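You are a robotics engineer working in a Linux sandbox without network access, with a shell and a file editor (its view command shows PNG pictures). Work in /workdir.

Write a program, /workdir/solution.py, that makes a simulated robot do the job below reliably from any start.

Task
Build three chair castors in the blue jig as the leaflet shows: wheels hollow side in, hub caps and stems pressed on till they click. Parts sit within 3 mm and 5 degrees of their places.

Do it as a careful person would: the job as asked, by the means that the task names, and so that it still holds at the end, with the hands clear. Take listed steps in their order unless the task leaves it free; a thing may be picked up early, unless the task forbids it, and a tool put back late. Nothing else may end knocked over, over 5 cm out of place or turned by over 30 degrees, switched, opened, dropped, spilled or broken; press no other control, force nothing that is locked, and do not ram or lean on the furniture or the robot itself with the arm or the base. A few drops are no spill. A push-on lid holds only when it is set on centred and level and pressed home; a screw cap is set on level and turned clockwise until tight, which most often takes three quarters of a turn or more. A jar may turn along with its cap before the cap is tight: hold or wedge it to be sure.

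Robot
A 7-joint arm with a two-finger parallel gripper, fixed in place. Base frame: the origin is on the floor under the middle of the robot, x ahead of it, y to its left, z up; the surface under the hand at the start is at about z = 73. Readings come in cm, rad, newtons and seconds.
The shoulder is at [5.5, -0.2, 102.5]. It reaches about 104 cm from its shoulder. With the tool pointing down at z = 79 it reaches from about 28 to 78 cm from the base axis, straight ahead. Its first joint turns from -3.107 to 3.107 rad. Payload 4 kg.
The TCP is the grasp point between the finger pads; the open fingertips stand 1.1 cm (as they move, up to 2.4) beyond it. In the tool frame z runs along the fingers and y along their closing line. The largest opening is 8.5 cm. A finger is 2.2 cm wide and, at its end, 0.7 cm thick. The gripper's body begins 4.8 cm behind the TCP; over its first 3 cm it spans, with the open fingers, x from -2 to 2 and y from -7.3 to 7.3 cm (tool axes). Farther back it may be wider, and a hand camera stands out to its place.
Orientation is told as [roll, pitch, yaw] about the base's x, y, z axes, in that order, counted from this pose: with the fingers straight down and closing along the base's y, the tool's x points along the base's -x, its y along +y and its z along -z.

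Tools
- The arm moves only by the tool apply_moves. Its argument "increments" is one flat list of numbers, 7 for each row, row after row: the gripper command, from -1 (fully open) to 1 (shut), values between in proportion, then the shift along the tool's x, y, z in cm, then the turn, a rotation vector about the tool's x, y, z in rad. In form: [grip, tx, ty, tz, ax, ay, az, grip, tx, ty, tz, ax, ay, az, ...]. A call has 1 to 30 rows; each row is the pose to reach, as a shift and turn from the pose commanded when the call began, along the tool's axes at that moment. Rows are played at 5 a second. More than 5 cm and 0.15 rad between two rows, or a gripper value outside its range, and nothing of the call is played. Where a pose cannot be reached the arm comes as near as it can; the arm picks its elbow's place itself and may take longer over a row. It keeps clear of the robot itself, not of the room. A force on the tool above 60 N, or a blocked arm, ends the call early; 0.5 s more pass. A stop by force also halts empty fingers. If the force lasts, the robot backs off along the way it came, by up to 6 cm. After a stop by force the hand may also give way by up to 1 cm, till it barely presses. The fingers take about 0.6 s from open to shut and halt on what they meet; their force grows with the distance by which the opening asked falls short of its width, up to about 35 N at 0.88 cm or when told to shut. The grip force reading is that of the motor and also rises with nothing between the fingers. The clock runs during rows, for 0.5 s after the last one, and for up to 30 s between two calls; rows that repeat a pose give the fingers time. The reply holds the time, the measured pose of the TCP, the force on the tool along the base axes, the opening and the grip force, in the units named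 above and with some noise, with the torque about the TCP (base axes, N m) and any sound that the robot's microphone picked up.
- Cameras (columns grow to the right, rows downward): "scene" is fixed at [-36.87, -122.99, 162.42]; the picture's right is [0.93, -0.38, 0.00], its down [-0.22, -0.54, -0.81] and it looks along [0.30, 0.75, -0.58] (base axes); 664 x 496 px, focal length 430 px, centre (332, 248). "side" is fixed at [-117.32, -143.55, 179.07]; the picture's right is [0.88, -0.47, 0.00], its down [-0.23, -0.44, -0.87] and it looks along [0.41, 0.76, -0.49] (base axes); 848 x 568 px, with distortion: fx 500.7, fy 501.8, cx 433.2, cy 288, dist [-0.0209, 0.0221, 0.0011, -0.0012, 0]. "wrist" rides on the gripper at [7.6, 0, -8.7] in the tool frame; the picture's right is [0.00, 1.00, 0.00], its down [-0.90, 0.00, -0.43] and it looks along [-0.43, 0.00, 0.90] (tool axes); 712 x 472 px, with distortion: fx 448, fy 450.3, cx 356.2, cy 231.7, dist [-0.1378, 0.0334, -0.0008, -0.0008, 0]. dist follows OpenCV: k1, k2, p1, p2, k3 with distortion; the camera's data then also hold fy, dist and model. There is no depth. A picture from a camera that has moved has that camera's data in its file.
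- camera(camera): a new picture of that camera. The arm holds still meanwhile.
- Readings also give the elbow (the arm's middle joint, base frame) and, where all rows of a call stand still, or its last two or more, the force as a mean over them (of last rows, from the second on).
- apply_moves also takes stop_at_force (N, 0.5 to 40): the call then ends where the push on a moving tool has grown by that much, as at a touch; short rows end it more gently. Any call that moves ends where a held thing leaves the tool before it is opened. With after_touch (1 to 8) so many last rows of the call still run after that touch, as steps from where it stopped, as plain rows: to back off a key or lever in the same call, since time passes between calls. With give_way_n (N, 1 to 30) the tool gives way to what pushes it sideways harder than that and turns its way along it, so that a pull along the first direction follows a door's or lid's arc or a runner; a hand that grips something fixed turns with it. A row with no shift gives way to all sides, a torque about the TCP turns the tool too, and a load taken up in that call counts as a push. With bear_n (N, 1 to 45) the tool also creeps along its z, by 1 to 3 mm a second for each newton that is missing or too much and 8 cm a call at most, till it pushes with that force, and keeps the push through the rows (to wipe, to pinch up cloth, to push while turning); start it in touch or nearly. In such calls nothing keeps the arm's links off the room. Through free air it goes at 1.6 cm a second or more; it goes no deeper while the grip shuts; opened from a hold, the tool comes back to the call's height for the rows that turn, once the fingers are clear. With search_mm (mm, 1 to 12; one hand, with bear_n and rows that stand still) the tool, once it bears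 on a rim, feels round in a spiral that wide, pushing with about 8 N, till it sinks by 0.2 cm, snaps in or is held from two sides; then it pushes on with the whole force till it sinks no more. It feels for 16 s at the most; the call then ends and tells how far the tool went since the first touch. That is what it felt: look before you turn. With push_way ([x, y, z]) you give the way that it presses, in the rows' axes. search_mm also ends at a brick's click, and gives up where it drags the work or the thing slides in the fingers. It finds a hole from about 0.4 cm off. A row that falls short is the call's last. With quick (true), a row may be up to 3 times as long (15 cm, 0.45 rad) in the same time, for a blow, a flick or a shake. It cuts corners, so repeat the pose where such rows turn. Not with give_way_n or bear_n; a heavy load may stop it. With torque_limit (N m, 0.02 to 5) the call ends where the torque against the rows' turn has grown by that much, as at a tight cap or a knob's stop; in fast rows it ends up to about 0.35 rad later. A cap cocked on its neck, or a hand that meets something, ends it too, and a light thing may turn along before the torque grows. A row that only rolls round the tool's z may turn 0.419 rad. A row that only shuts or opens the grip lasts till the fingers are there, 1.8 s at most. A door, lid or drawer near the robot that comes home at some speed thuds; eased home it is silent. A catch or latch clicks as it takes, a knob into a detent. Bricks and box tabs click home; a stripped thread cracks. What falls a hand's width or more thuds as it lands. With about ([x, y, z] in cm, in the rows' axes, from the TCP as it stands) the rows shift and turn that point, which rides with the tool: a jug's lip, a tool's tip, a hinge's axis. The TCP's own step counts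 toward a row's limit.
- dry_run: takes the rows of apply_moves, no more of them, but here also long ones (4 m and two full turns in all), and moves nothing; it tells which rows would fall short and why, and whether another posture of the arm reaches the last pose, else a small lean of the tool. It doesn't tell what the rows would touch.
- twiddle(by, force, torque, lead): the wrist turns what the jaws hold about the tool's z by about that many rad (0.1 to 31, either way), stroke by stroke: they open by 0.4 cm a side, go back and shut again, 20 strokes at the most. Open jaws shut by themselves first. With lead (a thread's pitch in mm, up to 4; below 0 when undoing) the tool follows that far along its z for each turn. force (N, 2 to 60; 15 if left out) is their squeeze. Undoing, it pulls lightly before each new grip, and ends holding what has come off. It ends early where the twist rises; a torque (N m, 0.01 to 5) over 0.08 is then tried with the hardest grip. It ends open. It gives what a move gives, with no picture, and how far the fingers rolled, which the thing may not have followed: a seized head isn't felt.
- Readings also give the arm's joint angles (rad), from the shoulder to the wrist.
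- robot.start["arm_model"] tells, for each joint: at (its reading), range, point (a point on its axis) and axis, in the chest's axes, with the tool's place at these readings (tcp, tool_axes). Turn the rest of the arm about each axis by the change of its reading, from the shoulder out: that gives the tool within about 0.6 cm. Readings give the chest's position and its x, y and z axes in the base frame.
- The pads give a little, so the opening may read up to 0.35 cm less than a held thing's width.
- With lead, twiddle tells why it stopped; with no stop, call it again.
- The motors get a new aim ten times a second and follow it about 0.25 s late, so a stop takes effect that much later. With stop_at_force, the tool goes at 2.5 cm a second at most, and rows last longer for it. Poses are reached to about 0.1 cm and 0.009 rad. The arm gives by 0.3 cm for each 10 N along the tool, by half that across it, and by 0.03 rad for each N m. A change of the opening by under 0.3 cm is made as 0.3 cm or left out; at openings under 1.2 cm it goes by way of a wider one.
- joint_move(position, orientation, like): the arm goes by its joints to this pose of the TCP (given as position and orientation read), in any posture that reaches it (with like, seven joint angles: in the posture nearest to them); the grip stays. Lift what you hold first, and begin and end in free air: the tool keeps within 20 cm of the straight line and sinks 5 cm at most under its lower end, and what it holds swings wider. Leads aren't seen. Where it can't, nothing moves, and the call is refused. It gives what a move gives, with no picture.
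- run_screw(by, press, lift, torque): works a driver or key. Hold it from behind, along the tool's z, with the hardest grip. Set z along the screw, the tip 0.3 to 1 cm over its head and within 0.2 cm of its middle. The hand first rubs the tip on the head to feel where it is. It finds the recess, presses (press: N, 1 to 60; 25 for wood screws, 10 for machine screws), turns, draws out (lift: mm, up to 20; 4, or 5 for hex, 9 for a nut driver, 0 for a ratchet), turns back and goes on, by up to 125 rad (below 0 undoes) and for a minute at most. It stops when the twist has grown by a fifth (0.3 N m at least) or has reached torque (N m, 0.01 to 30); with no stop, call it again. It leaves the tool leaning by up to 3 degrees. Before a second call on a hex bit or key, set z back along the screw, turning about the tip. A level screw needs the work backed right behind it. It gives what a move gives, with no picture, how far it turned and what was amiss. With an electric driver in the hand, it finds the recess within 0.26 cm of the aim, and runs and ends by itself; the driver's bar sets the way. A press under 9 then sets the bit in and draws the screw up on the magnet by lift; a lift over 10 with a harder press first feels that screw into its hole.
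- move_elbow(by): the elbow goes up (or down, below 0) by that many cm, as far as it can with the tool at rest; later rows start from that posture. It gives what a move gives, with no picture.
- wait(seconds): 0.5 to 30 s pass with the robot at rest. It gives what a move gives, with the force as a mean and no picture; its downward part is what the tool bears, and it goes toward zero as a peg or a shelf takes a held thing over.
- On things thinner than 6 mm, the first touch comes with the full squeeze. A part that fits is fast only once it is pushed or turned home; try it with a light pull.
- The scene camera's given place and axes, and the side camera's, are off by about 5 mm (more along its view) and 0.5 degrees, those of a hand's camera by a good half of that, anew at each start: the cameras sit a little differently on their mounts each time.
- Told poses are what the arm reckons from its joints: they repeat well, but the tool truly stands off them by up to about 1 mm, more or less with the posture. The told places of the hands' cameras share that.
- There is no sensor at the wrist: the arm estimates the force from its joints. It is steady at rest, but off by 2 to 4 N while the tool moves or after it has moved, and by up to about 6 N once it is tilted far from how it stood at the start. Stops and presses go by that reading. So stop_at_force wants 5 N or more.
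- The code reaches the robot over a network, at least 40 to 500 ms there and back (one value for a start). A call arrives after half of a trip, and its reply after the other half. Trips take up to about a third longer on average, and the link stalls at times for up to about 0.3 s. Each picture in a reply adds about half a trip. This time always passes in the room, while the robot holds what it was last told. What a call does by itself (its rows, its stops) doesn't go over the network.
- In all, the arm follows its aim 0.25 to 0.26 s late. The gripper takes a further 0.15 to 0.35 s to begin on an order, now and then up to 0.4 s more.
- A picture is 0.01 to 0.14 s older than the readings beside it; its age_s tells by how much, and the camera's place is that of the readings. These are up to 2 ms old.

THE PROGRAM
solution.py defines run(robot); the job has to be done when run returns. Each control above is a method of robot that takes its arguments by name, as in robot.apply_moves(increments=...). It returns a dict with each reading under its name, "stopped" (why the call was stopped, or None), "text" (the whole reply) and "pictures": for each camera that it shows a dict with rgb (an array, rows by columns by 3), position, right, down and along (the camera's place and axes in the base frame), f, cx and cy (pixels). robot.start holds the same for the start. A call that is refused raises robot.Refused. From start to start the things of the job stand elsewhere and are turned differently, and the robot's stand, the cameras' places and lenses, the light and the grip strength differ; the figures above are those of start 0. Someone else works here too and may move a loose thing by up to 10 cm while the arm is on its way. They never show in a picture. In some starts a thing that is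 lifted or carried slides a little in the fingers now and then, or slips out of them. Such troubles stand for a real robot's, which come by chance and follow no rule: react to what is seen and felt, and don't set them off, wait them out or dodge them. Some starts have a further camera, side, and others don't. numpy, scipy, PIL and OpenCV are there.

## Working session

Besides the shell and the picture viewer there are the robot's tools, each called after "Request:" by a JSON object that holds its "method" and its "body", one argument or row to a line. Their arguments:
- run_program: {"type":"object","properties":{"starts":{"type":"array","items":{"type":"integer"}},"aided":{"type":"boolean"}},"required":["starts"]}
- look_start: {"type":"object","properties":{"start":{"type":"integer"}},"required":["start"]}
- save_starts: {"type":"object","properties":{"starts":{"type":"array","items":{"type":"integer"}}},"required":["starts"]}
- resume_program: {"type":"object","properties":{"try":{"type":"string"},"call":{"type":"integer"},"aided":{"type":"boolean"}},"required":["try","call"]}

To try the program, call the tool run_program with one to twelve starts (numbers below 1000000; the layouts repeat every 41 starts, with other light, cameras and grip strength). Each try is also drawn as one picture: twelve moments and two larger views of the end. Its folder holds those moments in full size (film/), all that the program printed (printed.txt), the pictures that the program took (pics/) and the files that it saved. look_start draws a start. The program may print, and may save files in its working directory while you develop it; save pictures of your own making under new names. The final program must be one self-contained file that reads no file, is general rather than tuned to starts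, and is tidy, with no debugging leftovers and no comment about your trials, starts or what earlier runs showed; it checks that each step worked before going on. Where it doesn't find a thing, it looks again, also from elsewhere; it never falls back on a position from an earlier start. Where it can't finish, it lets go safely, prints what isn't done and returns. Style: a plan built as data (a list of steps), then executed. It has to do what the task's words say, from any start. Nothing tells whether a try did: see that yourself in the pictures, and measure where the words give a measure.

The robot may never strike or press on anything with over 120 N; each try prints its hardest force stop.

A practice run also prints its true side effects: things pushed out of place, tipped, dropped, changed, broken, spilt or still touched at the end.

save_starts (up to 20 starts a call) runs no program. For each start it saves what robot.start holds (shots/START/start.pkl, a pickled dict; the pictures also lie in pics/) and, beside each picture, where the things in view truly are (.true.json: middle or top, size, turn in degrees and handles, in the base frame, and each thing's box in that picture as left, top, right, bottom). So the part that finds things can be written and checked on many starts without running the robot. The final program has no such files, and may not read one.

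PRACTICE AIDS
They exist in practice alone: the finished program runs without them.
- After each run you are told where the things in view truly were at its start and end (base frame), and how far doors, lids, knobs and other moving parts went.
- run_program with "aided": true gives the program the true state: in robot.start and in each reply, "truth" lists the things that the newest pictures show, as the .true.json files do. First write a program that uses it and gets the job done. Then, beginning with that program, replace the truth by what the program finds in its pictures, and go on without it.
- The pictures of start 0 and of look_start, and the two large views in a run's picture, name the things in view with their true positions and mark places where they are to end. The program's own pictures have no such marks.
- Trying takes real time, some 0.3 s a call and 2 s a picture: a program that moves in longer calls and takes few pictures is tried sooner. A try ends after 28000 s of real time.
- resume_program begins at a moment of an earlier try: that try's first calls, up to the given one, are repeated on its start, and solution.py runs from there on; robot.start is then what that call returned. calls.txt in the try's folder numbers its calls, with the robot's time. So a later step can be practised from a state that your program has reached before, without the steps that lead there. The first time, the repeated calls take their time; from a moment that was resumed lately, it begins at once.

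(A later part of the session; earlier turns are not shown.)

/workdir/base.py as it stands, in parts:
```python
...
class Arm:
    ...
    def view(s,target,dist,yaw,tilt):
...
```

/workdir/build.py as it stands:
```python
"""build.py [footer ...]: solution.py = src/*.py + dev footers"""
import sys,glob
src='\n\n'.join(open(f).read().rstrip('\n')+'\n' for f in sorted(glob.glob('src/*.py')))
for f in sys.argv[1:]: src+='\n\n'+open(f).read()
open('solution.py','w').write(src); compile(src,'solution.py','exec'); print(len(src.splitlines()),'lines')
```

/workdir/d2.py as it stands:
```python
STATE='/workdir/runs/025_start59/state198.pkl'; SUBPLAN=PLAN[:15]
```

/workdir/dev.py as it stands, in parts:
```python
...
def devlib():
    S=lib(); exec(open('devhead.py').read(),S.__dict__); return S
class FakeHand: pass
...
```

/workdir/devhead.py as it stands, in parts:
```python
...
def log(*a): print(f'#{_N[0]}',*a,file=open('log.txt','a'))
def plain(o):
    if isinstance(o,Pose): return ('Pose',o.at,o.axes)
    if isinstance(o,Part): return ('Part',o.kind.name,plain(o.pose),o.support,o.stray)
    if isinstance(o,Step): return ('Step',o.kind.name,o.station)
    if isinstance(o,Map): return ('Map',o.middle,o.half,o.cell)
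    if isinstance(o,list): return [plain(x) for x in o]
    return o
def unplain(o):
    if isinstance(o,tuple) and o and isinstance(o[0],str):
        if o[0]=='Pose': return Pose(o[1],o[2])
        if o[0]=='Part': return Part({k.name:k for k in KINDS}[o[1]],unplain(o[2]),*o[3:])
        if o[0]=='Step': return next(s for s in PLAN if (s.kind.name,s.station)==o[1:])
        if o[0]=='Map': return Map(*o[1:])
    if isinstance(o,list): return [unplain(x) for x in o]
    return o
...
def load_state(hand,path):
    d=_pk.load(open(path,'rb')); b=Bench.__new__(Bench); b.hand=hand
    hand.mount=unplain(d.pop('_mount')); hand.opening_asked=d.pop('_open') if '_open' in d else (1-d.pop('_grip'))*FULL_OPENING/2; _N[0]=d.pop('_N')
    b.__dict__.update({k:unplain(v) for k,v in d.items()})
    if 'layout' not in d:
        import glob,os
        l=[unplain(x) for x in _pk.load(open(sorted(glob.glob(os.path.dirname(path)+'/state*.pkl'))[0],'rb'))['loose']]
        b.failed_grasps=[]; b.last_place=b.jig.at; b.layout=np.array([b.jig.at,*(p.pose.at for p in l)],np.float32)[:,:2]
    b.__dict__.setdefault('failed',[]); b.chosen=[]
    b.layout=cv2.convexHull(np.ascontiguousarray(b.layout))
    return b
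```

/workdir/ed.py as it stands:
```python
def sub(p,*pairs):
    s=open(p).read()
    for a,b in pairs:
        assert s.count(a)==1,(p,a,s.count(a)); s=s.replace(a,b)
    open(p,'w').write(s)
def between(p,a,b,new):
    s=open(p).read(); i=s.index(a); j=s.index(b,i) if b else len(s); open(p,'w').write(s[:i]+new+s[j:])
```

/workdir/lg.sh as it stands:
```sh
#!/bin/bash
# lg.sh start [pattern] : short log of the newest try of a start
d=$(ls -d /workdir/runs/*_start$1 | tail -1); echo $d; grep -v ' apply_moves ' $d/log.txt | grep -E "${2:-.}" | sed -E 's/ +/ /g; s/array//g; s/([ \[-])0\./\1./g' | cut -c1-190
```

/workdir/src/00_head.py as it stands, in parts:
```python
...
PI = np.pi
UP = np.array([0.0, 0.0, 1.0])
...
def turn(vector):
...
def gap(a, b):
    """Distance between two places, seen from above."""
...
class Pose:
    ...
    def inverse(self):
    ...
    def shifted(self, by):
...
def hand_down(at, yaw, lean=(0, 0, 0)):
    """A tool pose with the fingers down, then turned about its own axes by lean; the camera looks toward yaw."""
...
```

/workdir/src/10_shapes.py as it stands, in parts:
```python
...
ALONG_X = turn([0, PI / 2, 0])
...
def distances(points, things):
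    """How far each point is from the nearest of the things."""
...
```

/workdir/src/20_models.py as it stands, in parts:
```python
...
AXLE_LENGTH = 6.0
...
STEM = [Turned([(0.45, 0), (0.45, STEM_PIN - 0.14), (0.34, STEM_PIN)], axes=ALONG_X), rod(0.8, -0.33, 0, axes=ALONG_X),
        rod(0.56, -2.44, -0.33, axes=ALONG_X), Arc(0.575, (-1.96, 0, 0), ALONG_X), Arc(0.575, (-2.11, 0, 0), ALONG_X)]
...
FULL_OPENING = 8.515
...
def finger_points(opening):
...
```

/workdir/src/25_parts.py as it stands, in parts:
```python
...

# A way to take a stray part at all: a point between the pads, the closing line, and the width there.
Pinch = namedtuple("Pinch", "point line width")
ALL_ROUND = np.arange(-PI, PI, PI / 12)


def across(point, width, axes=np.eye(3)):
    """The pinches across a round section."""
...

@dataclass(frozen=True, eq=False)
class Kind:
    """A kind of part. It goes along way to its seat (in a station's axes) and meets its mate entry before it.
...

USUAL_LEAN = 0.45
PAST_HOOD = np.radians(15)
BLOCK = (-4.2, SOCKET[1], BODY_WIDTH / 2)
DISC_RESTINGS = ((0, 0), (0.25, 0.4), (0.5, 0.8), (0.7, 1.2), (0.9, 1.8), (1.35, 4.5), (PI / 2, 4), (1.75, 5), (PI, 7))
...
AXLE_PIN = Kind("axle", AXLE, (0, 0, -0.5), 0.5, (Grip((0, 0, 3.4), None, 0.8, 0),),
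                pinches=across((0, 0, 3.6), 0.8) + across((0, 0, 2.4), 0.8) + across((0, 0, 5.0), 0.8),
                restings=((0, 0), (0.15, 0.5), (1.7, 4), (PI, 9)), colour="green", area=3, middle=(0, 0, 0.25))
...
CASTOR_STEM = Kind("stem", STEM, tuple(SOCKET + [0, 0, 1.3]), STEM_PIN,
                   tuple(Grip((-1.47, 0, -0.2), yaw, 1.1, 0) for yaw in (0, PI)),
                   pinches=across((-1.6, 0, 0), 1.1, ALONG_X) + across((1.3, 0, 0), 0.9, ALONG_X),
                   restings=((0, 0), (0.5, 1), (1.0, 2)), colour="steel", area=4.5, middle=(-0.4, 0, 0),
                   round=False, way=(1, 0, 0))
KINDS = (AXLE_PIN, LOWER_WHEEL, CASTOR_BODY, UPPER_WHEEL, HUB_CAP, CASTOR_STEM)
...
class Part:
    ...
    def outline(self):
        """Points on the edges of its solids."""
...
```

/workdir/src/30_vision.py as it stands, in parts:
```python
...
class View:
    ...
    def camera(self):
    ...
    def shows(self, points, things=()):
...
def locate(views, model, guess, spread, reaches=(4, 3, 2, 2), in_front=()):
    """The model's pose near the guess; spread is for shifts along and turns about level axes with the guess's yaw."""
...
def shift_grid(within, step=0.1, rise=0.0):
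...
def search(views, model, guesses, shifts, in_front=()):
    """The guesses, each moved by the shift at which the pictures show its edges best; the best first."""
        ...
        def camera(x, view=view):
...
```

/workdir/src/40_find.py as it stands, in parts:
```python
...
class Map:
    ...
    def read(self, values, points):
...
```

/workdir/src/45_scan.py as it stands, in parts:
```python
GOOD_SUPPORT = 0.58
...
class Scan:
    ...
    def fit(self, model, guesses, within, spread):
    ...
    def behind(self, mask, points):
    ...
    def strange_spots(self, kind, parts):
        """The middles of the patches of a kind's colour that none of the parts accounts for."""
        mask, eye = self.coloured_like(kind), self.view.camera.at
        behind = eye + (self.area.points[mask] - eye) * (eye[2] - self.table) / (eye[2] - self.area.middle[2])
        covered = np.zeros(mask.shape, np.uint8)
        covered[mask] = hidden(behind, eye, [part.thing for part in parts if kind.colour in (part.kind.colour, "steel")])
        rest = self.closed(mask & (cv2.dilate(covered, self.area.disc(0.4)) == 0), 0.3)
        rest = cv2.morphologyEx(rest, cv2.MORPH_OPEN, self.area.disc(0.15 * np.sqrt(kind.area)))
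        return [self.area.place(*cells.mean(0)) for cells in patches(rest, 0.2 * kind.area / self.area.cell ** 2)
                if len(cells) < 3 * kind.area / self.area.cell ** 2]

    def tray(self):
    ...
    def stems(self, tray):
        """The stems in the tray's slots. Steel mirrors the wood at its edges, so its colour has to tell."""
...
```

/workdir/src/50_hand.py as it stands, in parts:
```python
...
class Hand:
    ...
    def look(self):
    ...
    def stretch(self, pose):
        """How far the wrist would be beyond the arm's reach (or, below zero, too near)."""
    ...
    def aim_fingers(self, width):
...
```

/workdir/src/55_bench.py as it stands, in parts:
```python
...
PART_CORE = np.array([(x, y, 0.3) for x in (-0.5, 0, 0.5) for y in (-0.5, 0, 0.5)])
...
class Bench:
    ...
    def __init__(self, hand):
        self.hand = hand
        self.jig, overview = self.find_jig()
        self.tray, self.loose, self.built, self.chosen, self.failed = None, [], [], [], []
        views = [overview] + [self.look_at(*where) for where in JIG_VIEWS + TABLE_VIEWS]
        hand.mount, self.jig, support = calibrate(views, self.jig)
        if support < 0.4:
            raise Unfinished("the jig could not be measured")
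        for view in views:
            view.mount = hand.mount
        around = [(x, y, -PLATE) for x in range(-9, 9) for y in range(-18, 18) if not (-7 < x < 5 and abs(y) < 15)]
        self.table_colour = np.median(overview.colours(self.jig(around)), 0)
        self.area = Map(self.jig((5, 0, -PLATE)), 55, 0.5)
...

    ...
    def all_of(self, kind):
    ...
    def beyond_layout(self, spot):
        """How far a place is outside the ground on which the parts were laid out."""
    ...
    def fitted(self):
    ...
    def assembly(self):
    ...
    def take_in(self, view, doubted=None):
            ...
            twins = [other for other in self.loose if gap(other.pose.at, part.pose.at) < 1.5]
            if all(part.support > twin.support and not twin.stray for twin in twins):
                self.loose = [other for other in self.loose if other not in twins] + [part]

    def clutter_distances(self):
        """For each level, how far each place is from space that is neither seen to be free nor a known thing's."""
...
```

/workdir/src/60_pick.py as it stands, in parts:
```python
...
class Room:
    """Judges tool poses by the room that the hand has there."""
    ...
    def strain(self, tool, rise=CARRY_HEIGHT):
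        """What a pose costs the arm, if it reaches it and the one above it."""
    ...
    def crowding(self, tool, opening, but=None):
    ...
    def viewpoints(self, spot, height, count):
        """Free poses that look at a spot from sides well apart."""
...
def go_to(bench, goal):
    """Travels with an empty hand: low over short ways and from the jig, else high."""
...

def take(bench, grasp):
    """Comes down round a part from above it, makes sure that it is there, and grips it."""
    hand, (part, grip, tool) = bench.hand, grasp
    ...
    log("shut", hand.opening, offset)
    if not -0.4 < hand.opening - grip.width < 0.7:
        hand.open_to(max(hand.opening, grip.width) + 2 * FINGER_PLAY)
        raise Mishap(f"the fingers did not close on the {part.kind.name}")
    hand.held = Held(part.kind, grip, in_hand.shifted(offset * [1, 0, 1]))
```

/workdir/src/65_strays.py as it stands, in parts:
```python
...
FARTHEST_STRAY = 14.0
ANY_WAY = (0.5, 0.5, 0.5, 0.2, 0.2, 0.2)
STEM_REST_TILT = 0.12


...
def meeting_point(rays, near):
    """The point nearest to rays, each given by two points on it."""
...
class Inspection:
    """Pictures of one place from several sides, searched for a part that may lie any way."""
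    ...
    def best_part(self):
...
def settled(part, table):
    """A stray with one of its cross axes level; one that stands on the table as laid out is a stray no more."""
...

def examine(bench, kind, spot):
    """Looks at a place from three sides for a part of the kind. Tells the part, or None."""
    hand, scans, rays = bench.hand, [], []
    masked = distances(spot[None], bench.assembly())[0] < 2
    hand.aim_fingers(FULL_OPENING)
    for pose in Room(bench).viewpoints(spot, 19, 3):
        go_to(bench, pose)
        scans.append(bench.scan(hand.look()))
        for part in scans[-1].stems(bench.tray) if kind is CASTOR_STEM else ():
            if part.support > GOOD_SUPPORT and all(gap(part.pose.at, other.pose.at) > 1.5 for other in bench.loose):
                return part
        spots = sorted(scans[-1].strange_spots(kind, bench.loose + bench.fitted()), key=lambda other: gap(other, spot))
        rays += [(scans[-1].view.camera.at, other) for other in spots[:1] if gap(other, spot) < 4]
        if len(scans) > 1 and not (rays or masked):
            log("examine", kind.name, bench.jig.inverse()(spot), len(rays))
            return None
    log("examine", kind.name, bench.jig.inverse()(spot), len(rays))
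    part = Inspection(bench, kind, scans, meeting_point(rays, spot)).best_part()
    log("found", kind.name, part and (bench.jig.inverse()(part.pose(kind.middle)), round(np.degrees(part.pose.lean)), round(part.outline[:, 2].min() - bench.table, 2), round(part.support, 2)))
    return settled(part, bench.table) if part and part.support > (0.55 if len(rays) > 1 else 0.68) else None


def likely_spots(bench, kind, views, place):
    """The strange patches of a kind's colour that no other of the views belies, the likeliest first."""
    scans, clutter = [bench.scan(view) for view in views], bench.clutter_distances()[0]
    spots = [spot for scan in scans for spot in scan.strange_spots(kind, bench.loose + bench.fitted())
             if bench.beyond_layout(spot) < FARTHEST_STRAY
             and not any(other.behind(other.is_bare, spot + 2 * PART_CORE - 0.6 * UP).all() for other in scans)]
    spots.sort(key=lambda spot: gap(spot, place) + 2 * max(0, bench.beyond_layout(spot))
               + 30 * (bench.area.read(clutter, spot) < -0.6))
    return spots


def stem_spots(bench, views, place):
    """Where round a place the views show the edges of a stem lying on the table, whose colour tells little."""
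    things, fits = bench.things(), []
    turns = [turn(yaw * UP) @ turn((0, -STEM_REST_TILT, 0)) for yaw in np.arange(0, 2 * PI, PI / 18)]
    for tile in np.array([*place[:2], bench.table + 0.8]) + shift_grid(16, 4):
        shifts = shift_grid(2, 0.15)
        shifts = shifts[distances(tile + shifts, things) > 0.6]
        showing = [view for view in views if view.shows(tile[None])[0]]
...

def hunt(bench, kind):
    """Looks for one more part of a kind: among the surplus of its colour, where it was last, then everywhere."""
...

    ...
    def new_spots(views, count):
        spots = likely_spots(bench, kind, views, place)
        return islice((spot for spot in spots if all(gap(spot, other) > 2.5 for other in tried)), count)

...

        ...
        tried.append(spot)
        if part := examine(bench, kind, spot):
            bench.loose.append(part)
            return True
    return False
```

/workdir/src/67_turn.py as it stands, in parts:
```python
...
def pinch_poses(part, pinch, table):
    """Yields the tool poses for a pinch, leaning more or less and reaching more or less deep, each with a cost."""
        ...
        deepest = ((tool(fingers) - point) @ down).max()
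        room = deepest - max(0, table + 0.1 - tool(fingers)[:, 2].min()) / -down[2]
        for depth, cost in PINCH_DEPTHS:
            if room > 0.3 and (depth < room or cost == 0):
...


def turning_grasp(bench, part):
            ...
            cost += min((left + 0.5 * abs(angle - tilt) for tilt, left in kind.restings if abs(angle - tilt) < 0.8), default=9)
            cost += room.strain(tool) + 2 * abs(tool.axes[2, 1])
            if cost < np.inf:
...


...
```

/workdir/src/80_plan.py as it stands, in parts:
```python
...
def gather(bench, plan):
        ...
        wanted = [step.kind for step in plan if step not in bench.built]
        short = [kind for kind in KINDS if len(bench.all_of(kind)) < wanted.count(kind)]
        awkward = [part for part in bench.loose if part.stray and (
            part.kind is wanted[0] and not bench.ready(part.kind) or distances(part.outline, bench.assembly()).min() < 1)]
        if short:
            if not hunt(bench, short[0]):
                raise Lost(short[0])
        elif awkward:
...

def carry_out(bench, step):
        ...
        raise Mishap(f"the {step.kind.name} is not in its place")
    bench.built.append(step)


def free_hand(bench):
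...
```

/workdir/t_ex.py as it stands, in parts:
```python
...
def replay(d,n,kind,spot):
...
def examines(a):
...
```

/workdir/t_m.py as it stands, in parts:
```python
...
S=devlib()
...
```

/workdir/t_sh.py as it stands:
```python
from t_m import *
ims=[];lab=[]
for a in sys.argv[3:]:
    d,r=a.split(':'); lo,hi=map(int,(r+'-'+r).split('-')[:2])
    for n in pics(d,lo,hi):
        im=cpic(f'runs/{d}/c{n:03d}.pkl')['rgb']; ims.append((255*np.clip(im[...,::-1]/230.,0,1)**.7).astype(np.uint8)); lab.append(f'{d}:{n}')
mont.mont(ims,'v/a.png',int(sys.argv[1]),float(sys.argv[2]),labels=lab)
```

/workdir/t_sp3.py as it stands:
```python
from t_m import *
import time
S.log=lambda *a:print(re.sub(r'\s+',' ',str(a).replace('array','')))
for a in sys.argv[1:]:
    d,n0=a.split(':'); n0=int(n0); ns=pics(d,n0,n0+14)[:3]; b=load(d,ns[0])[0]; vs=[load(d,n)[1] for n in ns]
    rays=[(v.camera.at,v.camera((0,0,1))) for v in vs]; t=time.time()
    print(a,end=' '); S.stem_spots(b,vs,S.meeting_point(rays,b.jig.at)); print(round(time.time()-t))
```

```bash
cd /workdir; python - <<'E'
from ed import *
between('src/65_strays.py','def examine(bench','def hunt(bench','''def examine(bench, kind, spot):
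    """Looks at a place from three sides for a part of the kind. Tells the part, or None."""
    hand, scans, rays = bench.hand, [], []
    by_colour = kind is not CASTOR_STEM
    hand.aim_fingers(FULL_OPENING)
    for pose in Room(bench).viewpoints(spot, 19, 3):
        go_to(bench, pose)
        scan = bench.scan(hand.look())
        scans.append(scan)
        if by_colour:
            spots = sorted(scan.strange_spots(kind, bench.loose + bench.fitted()), key=lambda other: gap(other, spot))
            rays += [(scan.view.camera.at, other) for other in spots[:1] if gap(other, spot) < 4]
            if len(scans) > 1 and not rays and distances(spot[None], bench.assembly())[0] > 2:
                log("examine", kind.name, bench.jig.inverse()(spot), len(rays))
                return None
        else:
            for part in scan.stems(bench.tray):
                if part.support > GOOD_SUPPORT and all(gap(part.pose.at, other.pose.at) > 1.5 for other in bench.loose):
                    return part
    log("examine", kind.name, bench.jig.inverse()(spot), len(rays))
    part = Inspection(bench, kind, scans, meeting_point(rays, spot)).best_part()
    log("found", kind.name, part and (bench.jig.inverse()(part.pose(kind.middle)), round(np.degrees(part.pose.lean)), round(part.outline[:, 2].min() - bench.table, 2), round(part.support, 2)))
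    enough = 0.68 if by_colour and len(rays) < 2 else 0.55
    return settled(part, bench.table) if part and part.support > enough else None


def coloured_spots(bench, kind, scans, place):
    """The strange patches of a kind's colour that no other of the scans belies, the likeliest first."""
    clutter = bench.clutter_distances()[0]
    spots = [spot for scan in scans for spot in scan.strange_spots(kind, bench.loose + bench.fitted())
             if bench.beyond_layout(spot) < FARTHEST_STRAY
             and not any(other.behind(other.is_bare, spot + 2 * PART_CORE - 0.6 * UP).all() for other in scans)]
    return sorted(spots, key=lambda spot: gap(spot, place) + 2 * max(0, bench.beyond_layout(spot))
                  + 30 * (bench.area.read(clutter, spot) < -0.6))


def stem_spots(bench, views):
    """Where the views show the edges of a stem lying on the table, the tray or the plate, the clearest first."""
    things, fits = bench.things(), []
    turns = [turn(yaw * UP) @ turn((0, -STEM_REST_TILT, 0)) for yaw in np.arange(0, 2 * PI, PI / 18)]
    level, raised = shift_grid(2, 0.15), shift_grid(2, 0.15) + 1.3 * UP
    for tile in bench.area.points[::8, ::8].reshape(-1, 3) + 0.8 * UP:
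        if bench.beyond_layout(tile) > FARTHEST_STRAY:
            continue
        showing = [view for view in views if view.shows(tile[None])[0]]
        showing = sorted(showing, key=lambda view: gap(view.camera.at, tile))[:3]
        shifts = np.vstack([level, raised[distances(tile + raised, things) < 0.95]])
        shifts = shifts[distances(tile + shifts, things) > 0.6]
        if showing and len(shifts):
            guess = search(showing, STEM, [Pose(tile, axes) for axes in turns], shifts)[0]
            fits.append(locate(showing, STEM, guess, (0.5, 0.5, 0.1, 0, 0, 0.2), (3, 2, 2), things))
    fits = sorted((fit for fit in fits if fit.shown > 0.45 and fit.support > 0.42), key=lambda fit: -fit.support)
    log("stems", [(bench.jig.inverse()(f.pose.at), round(f.support, 2), round(f.shown, 2)) for f in fits[:4]])
    return [fit.pose(CASTOR_STEM.middle) for fit in fits]


''')
sub('src/65_strays.py',("""        spots = likely_spots(bench, kind, views, place)
""","""        scans = [bench.scan(view) for view in views]
        spots = (stem_spots(bench, [scan.view for scan in scans]) if kind is CASTOR_STEM
                 else coloured_spots(bench, kind, scans, place))
"""),("""        if part := examine(bench, kind, spot):
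""","""        if part := examine(bench, kind, spot):
            part.stray |= gap(part.pose.at, place) < 0.5 and kind is not CASTOR_STEM
"""))
sub('src/45_scan.py',("""if kind.colour in (part.kind.colour, "steel")])""","""if part.kind.colour == kind.colour])"""))
sub('src/25_parts.py',("""# A way to take a stray part at all: a point between the pads, the closing line, and the width there.
Pinch = namedtuple("Pinch", "point line width")
""","""# A way to take a stray part at all: a point between the pads, the closing
# line, the width there, and a cost.
Pinch = namedtuple("Pinch", "point line width cost", defaults=[0])
"""),('''@dataclass(frozen=True, eq=False)
class Kind:''','''def by_ends(middle, axis, length):
    """The pinches along a pin that lies in a narrow place, also askew and off the middle of the pads."""
    axis, level = np.array(axis), np.array([0, 1, 0])
    return [Pinch(middle + aside * (np.cos(skew) * level - np.sin(skew) * axis), np.cos(skew) * axis + np.sin(skew) * level,
                  length * np.cos(skew) + 1.2 * abs(np.sin(skew)), 1 + 2 * abs(skew) + abs(aside))
            for skew in np.radians([0, 15, -15, 30, -30, 45, -45]) for aside in (0, 0.3, -0.3, 0.6, -0.6)]


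@dataclass(frozen=True, eq=False)
class Kind:'''),
("""across((0, 0, 3.6), 0.8) + across((0, 0, 2.4), 0.8) + across((0, 0, 5.0), 0.8),""","""[*across((0, 0, 3.6), 0.8), *across((0, 0, 2.4), 0.8), *across((0, 0, 5.0), 0.8),
                         *by_ends((0, 0, AXLE_LENGTH / 2), UP, AXLE_LENGTH)],"""),
("""across((-1.6, 0, 0), 1.1, ALONG_X) + across((1.3, 0, 0), 0.9, ALONG_X),""","""[*across((-1.6, 0, 0), 1.1, ALONG_X), *across((1.3, 0, 0), 0.9, ALONG_X),
                            *by_ends((-0.32, 0, 0), (1, 0, 0), 4.24)],"""))
sub('src/67_turn.py',("""        room = deepest - max(0, table + 0.1 - tool(fingers)[:, 2].min()) / -down[2]
""","""        lowest = min(tool(points)[:, 2].min() for points in (fingers, finger_points(pinch.width)))
        room = deepest - max(0, table + 0.05 - lowest) / -down[2]
"""),("cost += room.strain(tool) + 2 * abs(tool.axes[2, 1])","cost += pinch.cost + room.strain(tool) + 2 * abs(tool.axes[2, 1])"),
("    take(bench, grasp)\n","    take(bench, grasp, yielding=grasp.grip.width - 0.5)\n"))
sub('src/60_pick.py',('''def take(bench, grasp):
    """Comes down round a part from above it, makes sure that it is there, and grips it."""''','''def take(bench, grasp, yielding=0.4):
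    """Comes down round a part from above it, makes sure that it is there, and grips it.

    The fingers may close by yielding further than the grip's width.
    """'''),("if not -0.4 < hand.opening","if not -yielding < hand.opening"),
("in_hand.shifted(offset * [1, 0, 1]))\n","in_hand.shifted(offset * [1, 0, 1]))\n    bench.astray = part.kind\n"))
sub('src/55_bench.py',("""        self.tray, self.loose, self.built, self.chosen, self.failed = None, [], [], [], []
""","""        self.tray, self.astray = None, None
        self.loose, self.built, self.chosen, self.failed = [], [], [], []
"""),("""            if all(part.support > twin.support and not twin.stray for twin in twins):
""","""            near = abs(self.hand.stretch(hand_down(part.pose.at, 0))) < 8
            if near and all(part.support > twin.support and not twin.stray for twin in twins):
"""))
sub('src/80_plan.py',("""        short = [kind for kind in KINDS if len(bench.all_of(kind)) < wanted.count(kind)]
""","""        short = [kind for kind in KINDS if len(bench.all_of(kind)) < wanted.count(kind)]
        short = [bench.astray] if bench.astray else short
"""),("""            if not hunt(bench, short[0]):
""","""            found, bench.astray = hunt(bench, short[0]), None
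            if not found:
"""),("    bench.built.append(step)\n","    bench.built.append(step)\n    bench.astray = None\n"))
sub('devhead.py',("    if isinstance(o,Step): return ('Step'","    if isinstance(o,Kind): return ('Kind',o.name)\n    if isinstance(o,Step): return ('Step'"),("        if o[0]=='Map'","        if o[0]=='Kind': return {k.name:k for k in KINDS}[o[1]]\n        if o[0]=='Map'"),("b.chosen=[]","b.chosen=[]; b.__dict__.setdefault('astray',None)"))
sub('t_sp3.py',("S.stem_spots(b,vs,S.meeting_point(rays,b.jig.at))","S.stem_spots(b,vs)"))
E
(timeout 550 python t_sp3.py 028_start13:737 028_start4:538 028_start4:594 028_start4:563 028_start15:607 028_start2:660 > o1.txt 2>&1 &) ; timeout 550 python t_ex.py 028_start13:832 028_start4:553,583,606 028_start2:680; sleep 60; cat o1.txt
```

```text
028_start13 832 stem 0 -> ((([-6.998, -4.275, -0.422]), 7, (-0.03), 0.87),) 15s | w1.1 lean 15 side 0.00 cost 19.61 6s
028_start4 553 stem 0 -> ((([-6.395, -1.928, 0.903]), 61, (0.03), 0.86),) 21s | w0.9 lean 15 side 0.00 cost 2.11 1s
028_start4 583 stem 0 -> ((([-7.608, 21.142, -0.355]), 7, (0.04), 0.71),) 4s | w1.1 lean 0 side 0.00 cost 0.1 1s
028_start4 606 stem 0 -> ((([-6.633, 2.354, -0.399]), 7, (-0.01), 0.87),) 11s | w0.9 lean 21 side -0.26 cost 19.4 5s
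028_start2 680 stem 0 -> ((([-12.733, 1.909, 1.018]), 7, (1.41), 0.8),) 9s | w0.9 lean 0 side -0.00 cost 1.22 2s
```

```bash
cd /workdir; cat o1.txt; sed -i 's/ < 0.5 and kind is not CASTOR_STEM/ < 0.5/' src/65_strays.py; cat > t_tg.py <<'E'
from t_ex import *
for d,n,kind,spot in examines(sys.argv[1]):
    b,views,p,out=replay(d,n,kind,spot); b.loose.append(p); room=S.Room(b); print(b.jig.inverse()(b.tray.at),b.jig.inverse()(p.pose.at),np.degrees(p.pose.yaw-b.jig.yaw))
    rows=[]
    for pinch in kind.pinches[24:]:
        for tool,c in S.pinch_poses(p,pinch,b.table):
            op=pinch.width+1; pts=tool(np.vstack([S.HAND_POINTS,S.finger_points(op)])); 
            ds=[S.distances(pts,[t]) for t in b.things(p)]; k=np.argmin([x.min() for x in ds])
            rows.append((round(room.crowding(tool,op,p),1),round(room.strain(tool),1),round(pinch.cost,2),c,round(np.degrees(S.PI-tool.lean)),k,round(ds[k].min(),2),b.jig.inverse()(pts[ds[k].argmin()]).round(1),tool.inverse()(pts[ds[k].argmin()]).round(1)))
    for r in sorted(rows,key=lambda r:r[0]+r[1])[:6]: print(*r)
E
timeout 500 python t_tg.py 028_start13:832;  timeout 500 python t_tg.py 028_start4:606
```

```text
[-11.644   0.04   -1.2  ] [-6.997 -3.878 -0.371] 89.94234569386829
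24.9 1.3 2.05 0.0 45 0 -0.47 [-5.1 -6.9 -0.5] [ 0.2 -3.3  2. ]
24.9 1.4 2.05 0.0 45 0 -0.47 [-5.1 -6.9 -0.5] [-0.2  3.3  2. ]
25.0 1.3 2.35 0.0 45 0 -0.47 [-4.8 -6.8 -0.5] [ 0.2 -3.3  2. ]
25.0 1.4 2.35 0.0 45 0 -0.47 [-4.8 -6.8 -0.5] [-0.2  3.3  2. ]
25.7 1.3 2.65 0.0 45 0 -0.49 [-5.1 -6.9 -0.5] [ 0.7 -3.3  1.6]
25.7 1.4 2.65 0.0 45 0 -0.49 [-5.1 -6.9 -0.5] [-0.7  3.3  1.6]
[-11.594  -0.028  -1.2  ] [-6.513  1.976 -0.349] -72.30020803194505
28.7 0.9 2.87 1.2 30 17 -0.6 [-9.3  3.8 -0.6] [ 0.2 -3.1  2.1]
28.7 1.1 2.87 1.2 30 17 -0.6 [-9.3  3.8 -0.6] [-0.2  3.1  2.1]
28.7 1.5 2.57 1.2 45 17 -0.6 [-9.5  3.4 -0.4] [-0.2  3.1  2.1]
29.3 0.9 3.17 1.2 30 17 -0.61 [-9.4  3.8 -0.4] [-0.2 -3.1  2.1]
29.4 0.9 2.87 0.0 30 17 -0.61 [-9.5  3.5 -0.4] [-0.2 -3.1  2.1]
29.4 0.9 3.17 0.0 30 17 -0.61 [-9.4  3.8 -0.4] [-0.2 -3.1  2.1]
```

```bash
cd /workdir; python - <<'E'
from ed import *
sub('src/25_parts.py',("by_ends((0, 0, AXLE_LENGTH / 2), UP, AXLE_LENGTH)","by_ends((0, 0, AXLE_LENGTH / 2), turn((0, -REST_TILT, 0))[:, 2], AXLE_LENGTH)"),
("by_ends((-0.32, 0, 0), (1, 0, 0), 4.24)","by_ends((-0.32, 0, 0), turn((0, REST_TILT, 0))[:, 0], 4.3)"),
("USUAL_LEAN = 0.45\n","USUAL_LEAN = 0.45\nREST_TILT = 0.12  # of an axle or a stem that lies on the table\n"),
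("    axis, level = np.array(axis), np.array([0, 1, 0])\n","    level = np.array([0, 1, 0])\n"))
sub('src/65_strays.py',("STEM_REST_TILT = 0.12\n",""),("-STEM_REST_TILT","-REST_TILT"))
E
cat o1.txt; timeout 500 python t_tg.py 028_start13:832;  timeout 500 python t_tg.py 028_start4:606
```

```text
028_start13:737 ('stems', [(([-7.02 , -3.877, -0.356]), 0.82, 0.92), (([-8.95 , -4.492, 0.948]), 0.46, 0.94), (([-9.031, -4.072, 0.868]), 0.44, 0.87)])
35
028_start4:538 ('stems', [(([-7.08 , -2.042, -0.422]), 0.53, 0.61), (([-5.985, -2.181, 0.901]), 0.49, 0.61), (([-9.04 , 4.343, 0.925]), 0.45, 0.91)])
29
028_start4:594 ('stems', [(([-6.498, 1.96 , -0.382]), 0.83, 0.95), (([-6.278, 4.242, -0.404]), 0.5, 0.86), (([-1.856, 5.539, 0.816]), 0.5, 0.52), (([-8.839, 4.273, 0.857]), 0.49, 0.94)])
26
028_start4:563 ('stems', [(([-7.978, 21.259, -0.339]), 0.77, 0.98), (([-9.255, 5.179, 0.862]), 0.44, 0.87), (([-11.747, 6.007, 0.78 ]), 0.43, 0.94), (([-5.949, 20.698, -0.387]), 0.43, 0.93)])
26
028_start15:607 ('stems', [(([-14.241, 4.615, 0.908]), 0.55, 0.73), (([-2.18 , -2.904, 0.819]), 0.47, 0.47), (([3.321, 7.946, 0.933]), 0.46, 0.48), (([-11.82 , 4.489, 1.103]), 0.43, 0.69)])
27
028_start2:660 ('stems', [(([-12.377, 2.135, 0.988]), 0.77, 0.96), (([-9.023, -4.114, 0.908]), 0.45, 0.88), (([-8.902, -4.373, 0.936]), 0.45, 0.92)])
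33
[-11.644   0.04   -1.2  ] [-6.997 -3.878 -0.371] 89.94234569386829
1.3 0.5 1.3 1.2 15 17 0.35 [-8.4 -1.5  0.1] [-1.1 -2.7  1.2]
1.3 0.6 1.3 1.2 15 17 0.35 [-8.4 -1.5  0.1] [1.1 2.7 1.2]
1.7 0.5 1.3 0.0 15 17 0.25 [-8.5 -1.5  0.3] [-1.1 -2.6  0.8]
1.7 0.6 1.3 0.0 15 17 0.25 [-8.5 -1.5  0.3] [1.1 2.6 0.8]
2.2 0.1 1.3 0.0 0 8 0.15 [-5.4 -1.6  3.3] [ 1.9 -2.7 -2.2]
2.2 0.1 1.3 1.2 0 7 0.15 [ -5.4 -10.    3.4] [ 1.9  5.8 -2.2]
[-11.594  -0.028  -1.2  ] [-6.513  1.976 -0.349] -72.30020803194505
1.3 0.5 2.12 1.2 15 17 0.22 [-8.5  5.6  0. ] [-1.1 -3.4  1.2]
2.0 0.0 2.12 1.2 0 8 0.1 [-5.1 -1.1  3.5] [ 1.9  3.5 -2.2]
4.7 0.0 1.82 1.2 0 8 0.02 [-5.3 -2.7  2.3] [ 1.4  5.  -1. ]
6.9 0.5 1.82 0.0 15 0 -0.04 [-5.5 -1.1 -0.4] [1.1 3.4 2. ]
6.9 0.5 1.82 1.2 15 0 -0.04 [-5.5 -1.1 -0.1] [1.1 3.4 2. ]
9.7 0.0 2.12 0.0 0 8 -0.11 [-5.1 -1.9  3.3] [ 1.9  4.3 -2.2]
```

```bash
cd /workdir; sed -i 's/fit.shown > 0.45 and fit.support > 0.42/fit.shown > 0.45 and fit.support > 0.5/' src/65_strays.py; ls runs/028_start13/state7* runs/028_start4/state5*; sed -n 733,738p runs/028_start13/calls.txt | cut -c1-100; echo "STATE='/workdir/runs/028_start13/state735.pkl'; REGAIN=True" > d2.py; python build.py devhead.py e11.py d2.py
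```

```text
runs/028_start13/state713.pkl
runs/028_start13/state728.pkl
runs/028_start13/state735.pkl
runs/028_start4/state514.pkl
runs/028_start4/state529.pkl
runs/028_start4/state536.pkl
runs/028_start4/state583.pkl
runs/028_start4/state592.pkl
733 1690.0 s apply_moves
734 1691.0 s apply_moves
735 1692.2 s apply_moves
736 1693.5 s apply_moves
737 1698.6 s apply_moves
738 1699.5 s apply_moves
2115 lines
```

Request:
{"method": "resume_program", "body": {
  "try": "028_start13",
  "call": 735
}}

```text
start 13: the program ran to its end; ended at 1935 s after 95 calls; force stops 0; side effects: none; picture: runs/029_start13/film.png
truly, at the start (base frame, cm): 
truly, at the end (base frame, cm): axle pin middle [30.4, -52.2, 76.7], turned 56.0 degrees; castor wheel middle [24.5, -58.4, 75.1], turned 87.0 degrees; castor wheel middle [36.5, -46.3, 78.0], turned -112.0 degrees; castor body middle [29.2, -51.5, 76.6], turned -134.0 degrees; axle pin middle [24.4, -58.4, 76.7], turned 122.0 degrees; castor wheel middle [36.5, -46.3, 75.1], turned 176.0 degrees; castor wheel middle [24.5, -58.4, 78.0], turned -136.0 degrees; castor body middle [23.2, -57.6, 76.6], turned -135.0 degrees; axle pin middle [36.5, -46.3, 76.7], turned -168.0 degrees; castor wheel middle [30.4, -52.3, 75.1], turned 119.0 degrees; castor wheel middle [30.4, -52.2, 78.0], turned -115.0 degrees; castor body middle [35.3, -45.5, 76.6], turned -134.0 degrees; hub cap middle [30.4, -52.2, 79.6], turned 135.0 degrees; castor stem middle [19.1, -55.7, 76.6], turned -135.0 degrees; hub cap middle [24.4, -58.4, 79.5], turned 85.0 degrees; castor stem middle [25.0, -49.7, 76.6], turned 46.0 degrees
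left [] cpu 84
```

```bash
cd /workdir; ./lg.sh 13 | head -50 | cut -c1-150; echo "STATE='/workdir/runs/028_start4/state592.pkl'; REGAIN=True" > d2.py; python build.py devhead.py e11.py d2.py
```

```text
/workdir/runs/029_start13
#744 stems [(([-7.012, -3.878, -.379]), .82, .92), (([-8.91 , -4.452, .86 ]), .51, .95)]
#745 move_elbow t=1736.9 {'by': 5.0856632852944585} p=[18.37, -54.59, 91.23] o=[.001, .002, 1.051] f=[1.1, 2.1, -.6] w=8.53 g=0.1 q=[-1.2, .7, .3, 1.3
 TEXT out of reach, approached as far as the arm can: row 1
#751 examine stem [-7.01 -4.275 -.427] 0
#751 found stem (([-7.01 , -4.281, -.38 ]), 8, np.float64(-.0), .83)
#751 cheapest the fallen stem 4.22
#751 turn 4.3 15 -.01
#752 move_elbow t=1764.8 {'by': 5.849252503661347} p=[22.69, -46.55, 84.0] o=[.0, .0, -1.621] f=[.1, -.6, -.6] w=8.53 g=0.0 q=[-1.4, .7, -.2, 1.6, .2,
 TEXT out of reach, approached as far as the arm can: row 1
#756 down [ .024 .006 -.047] .82 .99 [ .086 -.1 .047]
#757 shut 4.35 [-.142 -.04 .058]
#758 cheapest a free place .88
#758 aside [ 4.548 -20.785 1.49 ] 16 0
#771 stems [(([ 5.568, -21.163, -.389]), .68, 1.0), (([-9.357, -2.284, .902]), .56, .6), (([ 19.827, -22.056, -.403]), .54, 1.0), (([-2.972, -3.627, .
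#777 examine stem [ 5.42 -21.532 -.436] 0
#777 found stem (([ 5.414, -21.537, -.377]), 6, np.float64(0.04), .65)
#777 cheapest the stem 1.28
#780 down [-.08 -.011 -.029] .75 1.0 [ .036 -.12 .008]
#781 shut 1.57 [-.036 -.143 .073]
#781 cheapest the seat 5.49
#783 held [-.06 -.015 .01 ] [ . .002 -. ] .52 | [-.077 -.008 -.118] [-. -.048 -. ] .52 |
#783 jig [-.04 .045 .026] .83 .15
#784 enter 0 False [ .533 -.43 -.066] [.6 .2 .8]
#785 lower [-.15 .092 .004] [-2.2 3.5 1.4]
 TEXT heard: pop
#800 press 15 pop [ .32 -.498 .844] [-23.9 27.1 17. ]
#804 after [-.001 -.036 .039] [ . -.007 .017] .71 .38
#804 cheapest the stem 4.3
#806 above stem of castor 3 1.1 0 (([.029, .066, . ]), .45)
#806 cheapest the stem 4.3
#808 down [-.051 -.021 . ] .6 .91 [-.055 -.05 -.055]
#809 shut 1.08 [-.003 -.128 -.055]
#809 cheapest the seat .85
#811 held [ .063 -.028 .004] [ . -.001 -. ] .32 | [-.043 .011 -.033] [-. -.365 -.001] .57 |
#811 jig [.005 .025 .004] .83 .23
 TEXT stopped in row 12: the force on the tool changed by as much as was asked; the commanded pose now lies on the row's line, as far along as the too
#812 enter 0 True [ .149 -.138 -.08 ] [-1. 1.4 -.6]
#814 held [.066 .001 .021] [-. . -.] .50 | [ .079 -.01 .03 ] [-. .084 -. ] .69 |
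#814 jig [.008 .037 .013] .79 .37
 TEXT stopped in row 9: the force on the tool changed by as much as was asked; the commanded pose now lies on the row's line, as far along as the tool
#815 enter 1 True [-.054 .048 -.034] [-1.9 3.9 -.2]
 TEXT stopped in row 7: the force on the tool changed by as much as was asked; the commanded pose now lies on the row's line, as far along as the tool
#817 enter 2 True [-.034 .048 -.004] [-2.7 3.6 -.7]
 TEXT stopped in row 9: the force on the tool changed by as much as was asked; the commanded pose now lies on the row's line, as far along as the tool
#819 enter 3 True [-.017 .064 -.114] [-2.4 .6 .2]
 TEXT stopped in row 8: the force on the tool changed by as much as was asked; the commanded pose now lies on the row's line, as far along as the tool
#821 enter 4 True [-.077 .044 -.074] [-1.5 1.9 .1]
#823 enter 5 False [ .326 -.482 -.124] [-1.1 1.9 -.5]
#824 lower [-.087 .13 .016] [-2.8 2.6 -1.1]
2115 lines
```

Request:
{"method": "resume_program", "body": {
  "try": "028_start4",
  "call": 592
}}

```text
start 4: the program ran to its end; ended at 1759 s after 71 calls; force stops 0; side effects: none; picture: runs/030_start4/film.png
truly, at the start (base frame, cm): 
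truly, at the end (base frame, cm): axle pin middle [40.0, -42.8, 76.7], turned -102.0 degrees; castor wheel middle [28.0, -54.8, 75.1], turned -143.0 degrees; castor wheel middle [40.0, -42.8, 78.0], turned -143.0 degrees; castor body middle [26.8, -54.0, 76.6], turned -135.0 degrees; axle pin middle [34.0, -48.8, 76.7], turned -169.0 degrees; castor wheel middle [34.0, -48.8, 75.1], turned -20.0 degrees; castor wheel middle [28.0, -54.8, 78.0], turned -29.0 degrees; castor body middle [38.8, -42.1, 76.6], turned -135.0 degrees; axle pin middle [28.0, -54.8, 76.7], turned 170.0 degrees; castor wheel middle [40.0, -42.8, 75.1], turned -64.0 degrees; castor wheel middle [34.0, -48.8, 78.0], turned -94.0 degrees; castor body middle [32.8, -48.0, 76.6], turned -134.0 degrees; hub cap middle [28.0, -54.8, 79.5], turned -61.0 degrees; castor stem middle [34.7, -40.2, 76.6], turned -135.0 degrees; hub cap middle [40.0, -42.8, 79.5], turned -38.0 degrees; castor stem middle [28.6, -46.3, 76.6], turned 47.0 degrees
left [] cpu 65
```

```bash
cd /workdir; sed -n '/^#777 found/,/^#804 after/p' runs/029_start13/log.txt | sed -E 's/ q=\[[^]]*\]//; s/apply_moves //' | cut -c1-200; grep -h -o "'heard': '[^']*'" runs/0*/log.txt | sort | uniq -c; ./lg.sh 4 | grep -v TEXT | head -40 | cut -c1-130
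```

```text
#777 found stem (array([  5.414, -21.537,  -0.377]), 6, np.float64(0.04), 0.65)
#777 cheapest the stem 1.28
#778 t=1866.3 {} p=[18.73, -71.47, 83.38] o=[-0.002, -0.309, -2.725] f=[0.5, -0.3, -1.0] w=2.13 g=0.1  
#779 t=1870.5 {'stop_at_force': 7.0} p=[18.77, -71.6, 76.09] o=[0.0, -0.307, -2.717] f=[0.6, 0.5, 1.7] w=2.13 g=0.1  
#780 down [-0.08  -0.011 -0.029] 0.75 1.0 [ 0.036 -0.12   0.008]
#781 t=1871.9 {} p=[18.76, -71.59, 76.02] o=[-0.002, -0.307, -2.717] f=[0.6, 0.5, 1.6] w=1.57 g=28.8  
#781 shut 1.57 [-0.036 -0.143  0.073]
#781 cheapest the seat 5.49
#782 t=1876.3 {} p=[23.37, -47.9, 78.84] o=[0.005, -0.415, 2.351] f=[1.2, -1.4, 1.6] w=1.57 g=28.8  
#783 held [-0.06  -0.015  0.01 ] [ 0.     0.002 -0.   ] 0.52 | [-0.077 -0.008 -0.118] [-0.    -0.048 -0.   ] 0.52 |
#783 jig [-0.04   0.045  0.026] 0.83 0.15
#784 t=1879.2 {'stop_at_force': 7.0} p=[24.34, -48.84, 78.83] o=[-0.002, -0.42, 2.359] f=[0.6, 0.2, 0.8] w=1.57 g=28.7  
#784 enter 0 False [ 0.533 -0.43  -0.066] [0.6 0.2 0.8]
#785 t=1881.1 {'stop_at_force': 7.0} p=[24.93, -49.59, 78.9] o=[-0.002, -0.424, 2.36] f=[-2.2, 3.5, 1.4] w=1.57 g=28.8  
#785 lower [-0.15   0.092  0.004] [-2.2  3.5  1.4]
#786 t=1881.9 {} p=[24.96, -49.65, 78.94] o=[-0.002, -0.426, 2.36] f=[-3.4, 6.3, 3.1] w=1.57 g=28.6  
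#787 t=1882.7 {} p=[25.0, -49.69, 78.99] o=[-0.003, -0.429, 2.361] f=[-4.8, 8.0, 4.2] w=1.57 g=28.9  
#788 t=1883.4 {} p=[25.02, -49.73, 79.02] o=[-0.005, -0.433, 2.361] f=[-7.5, 10.9, 6.3] w=1.57 g=28.7  
#789 t=1884.2 {} p=[25.05, -49.76, 79.04] o=[-0.007, -0.437, 2.363] f=[-8.8, 13.1, 7.0] w=1.57 g=28.9  
#790 t=1885.0 {} p=[25.09, -49.8, 79.14] o=[-0.009, -0.44, 2.363] f=[-10.7, 16.2, 8.4] w=1.57 g=28.5  
#791 t=1885.7 {} p=[25.12, -49.83, 79.17] o=[-0.009, -0.444, 2.363] f=[-11.9, 18.0, 9.9] w=1.57 g=28.7  
#792 t=1886.5 {} p=[25.14, -49.87, 79.22] o=[-0.011, -0.447, 2.363] f=[-14.5, 21.3, 11.5] w=1.57 g=29.2  
#793 t=1887.2 {} p=[25.16, -49.9, 79.25] o=[-0.013, -0.449, 2.363] f=[-16.1, 23.8, 13.4] w=1.57 g=28.8  
#794 t=1888.0 {} p=[25.18, -49.94, 79.25] o=[-0.012, -0.454, 2.363] f=[-18.0, 26.1, 14.8] w=1.57 g=28.6  
#795 t=1888.8 {} p=[25.2, -49.97, 79.29] o=[-0.014, -0.459, 2.365] f=[-20.3, 28.7, 15.8] w=1.57 g=29.0  
#796 t=1889.5 {} p=[25.25, -50.01, 79.34] o=[-0.014, -0.462, 2.363] f=[-21.1, 28.5, 15.8] w=1.57 g=28.7  
#797 t=1890.3 {} p=[25.26, -50.02, 79.38] o=[-0.014, -0.468, 2.362] f=[-22.5, 27.9, 15.8] w=1.57 g=28.2  
#798 t=1891.0 {} p=[25.34, -50.07, 79.53] o=[-0.016, -0.473, 2.36] f=[-22.8, 27.7, 15.5] w=1.57 g=28.4  
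#799 t=1891.8 {} p=[25.38, -50.15, 79.63] o=[-0.019, -0.478, 2.36] f=[-22.1, 27.6, 16.7] w=1.57 g=29.0  {'heard': 'pop'}
   TEXT heard: pop
#800 t=1892.6 {} p=[25.4, -50.18, 79.74] o=[-0.018, -0.48, 2.358] f=[-23.9, 27.1, 17.0] w=1.57 g=29.0  
#800 press 15 pop [ 0.32  -0.498  0.844] [-23.9  27.1  17. ]
#801 t=1893.3 {} p=[25.22, -49.97, 79.41] o=[-0.011, -0.422, 2.365] f=[-5.6, 9.7, 13.8] w=1.57 g=28.5  {'heard': 'snap'}
#802 t=1895.5 {} p=[25.23, -49.92, 79.55] o=[-0.011, -0.421, 2.367] f=[1.0, -1.0, 1.3] w=2.51 g=0.1  
#803 t=1896.5 {} p=[25.53, -50.18, 82.98] o=[0.0, -0.419, 2.363] f=[2.0, -1.5, 0.8] w=2.51 g=0.1  
#804 after [-0.001 -0.036  0.039] [ 0.    -0.007  0.017] 0.71 0.38
      1 'heard': 'pop'
    248 'heard': 'snap'
      4 'heard': 'thud'
      1 'heard': 'thud, thud'
/workdir/runs/030_start4
#599 stems [(([-6.506, 1.979, -.378]), .83, .96), (([-1.659, 5.516, .921]), .53, .55), (([-6.266, 4.285, -.452]), .52, .86)]
#600 move_elbow t=1576.7 {'by': 4.7009106824877165} p=[17.85, -43.87, 91.21] o=[-.002, .002, .0] f=[1.5, -.2, -2.7] w=8.52 g=0.0 q
#606 examine stem [-6.626 2.357 -.426] 0
#606 found stem (([-6.648, 2.351, -.399]), 7, np.float64(-.01), .85)
#606 cheapest the fallen stem 5.38
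#606 turn 4.464063907166018 0 .01
#607 move_elbow t=1608.5 {'by': 7.480727456970897} p=[32.93, -39.18, 84.02] o=[.002, .002, -2.096] f=[.9, -1.1, -1.9] w=8.52 g=0.1
#610 down [-.056 .026 -.057] .78 .94 [-.088 -.028 .016]
#611 shut 4.32 [-.015 -.079 .069]
#612 cheapest a free place .57
#612 aside [11.51 4.105 1.362] 7 0
#621 move_elbow t=1646.4 {'by': 5.610653506738458} p=[36.49, -54.11, 91.25] o=[-.002, .004, .002] f=[2.2, .5, -2.2] w=8.52 g=0.1 q
#625 stems [(([11.999, 3.919, -.344]), .73, .99), (([29.635, 3.736, -.402]), .61, .55), (([32.698, 10.305, -.321]), .58, .77), (([
#632 examine stem [12.003 4.316 -.392] 0
#632 found stem (([12.01 , 4.289, -.404]), 7, np.float64(0.01), .8)
#632 cheapest the stem .36
#635 down [ .008 .023 -.014] .8 1.0 [-.091 -.057 -.06 ]
#636 shut 1.56 [-.124 -.01 -.047]
#636 cheapest the seat 1.35
#639 held [-.009 .005 .009] [-. .001 . ] .90 | [-.006 .005 .025] [. .009 . ] .92 |
#639 jig [-.036 -.001 .031] .87 .28
#640 enter 0 False [ .542 -.503 .017] [ . .1 -1.9]
#641 lower [-.111 .079 -.013] [ .4 -.5 -1.1]
#643 press 2 snap [ .089 -.121 .027] [-2.2 2.8 2. ]
#647 after [ .041 -.074 -.045] [-. .002 .021] .81 .45
#647 cheapest the stem 4.26
#649 above stem of castor 3 1.1 0 (([-.007, -.004, . ]), .73)
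#649 cheapest the stem 4.26
#651 down [-.057 -.033 . ] .9 .91 [ .004 -.054 -.038]
#652 shut 1.08 [-.05 .067 -.038]
#652 cheapest the seat 1.02
#654 held [ .038 .009 -. ] [-. -.002 -. ] .92 | [ .021 .01 -.002] [-. -.015 -. ] .93 |
#654 jig [-.022 -.021 .014] .92 .22
#655 enter 0 False [ .556 -.556 .034] [-.2 .7 -2. ]
#656 lower [-.097 .127 .024] [ .5 .1 -2. ]
#658 press 2 snap [ .083 -.033 .084] [-2.1 2.8 .1]
#662 after [-.01 -.029 -.035] [. . .005] .81 .46
```

```bash
cd /workdir; python t_sh.py 2 1 029_start13:780-804; for k in body stem; do grep -h -A9 "above $k" runs/02[345]*/log.txt | awk -v k=$k '/ above /{l=$(8)} /cheapest the seat/{print k,l,$NF}' ; done | awk '{k=$1" "$2; n[k]++; s[k]+=$3; if($3>m[k])m[k]=$3} END{for(k in n) print k,n[k],s[k]/n[k],m[k]}' | sort;  grep -h -A7 "above stem" runs/02[345]*/log.txt | awk '/ shut /{printf "%.1f\n",$3}' | sort | uniq -c
```

```text
body 0 52 0.649808 1.3
body 16 14 0.84 1.35
body 24 5 1.338 1.79
body 8 8 0.71125 0.89
stem 0 76 0.991053 1.76
     76 1.1
```

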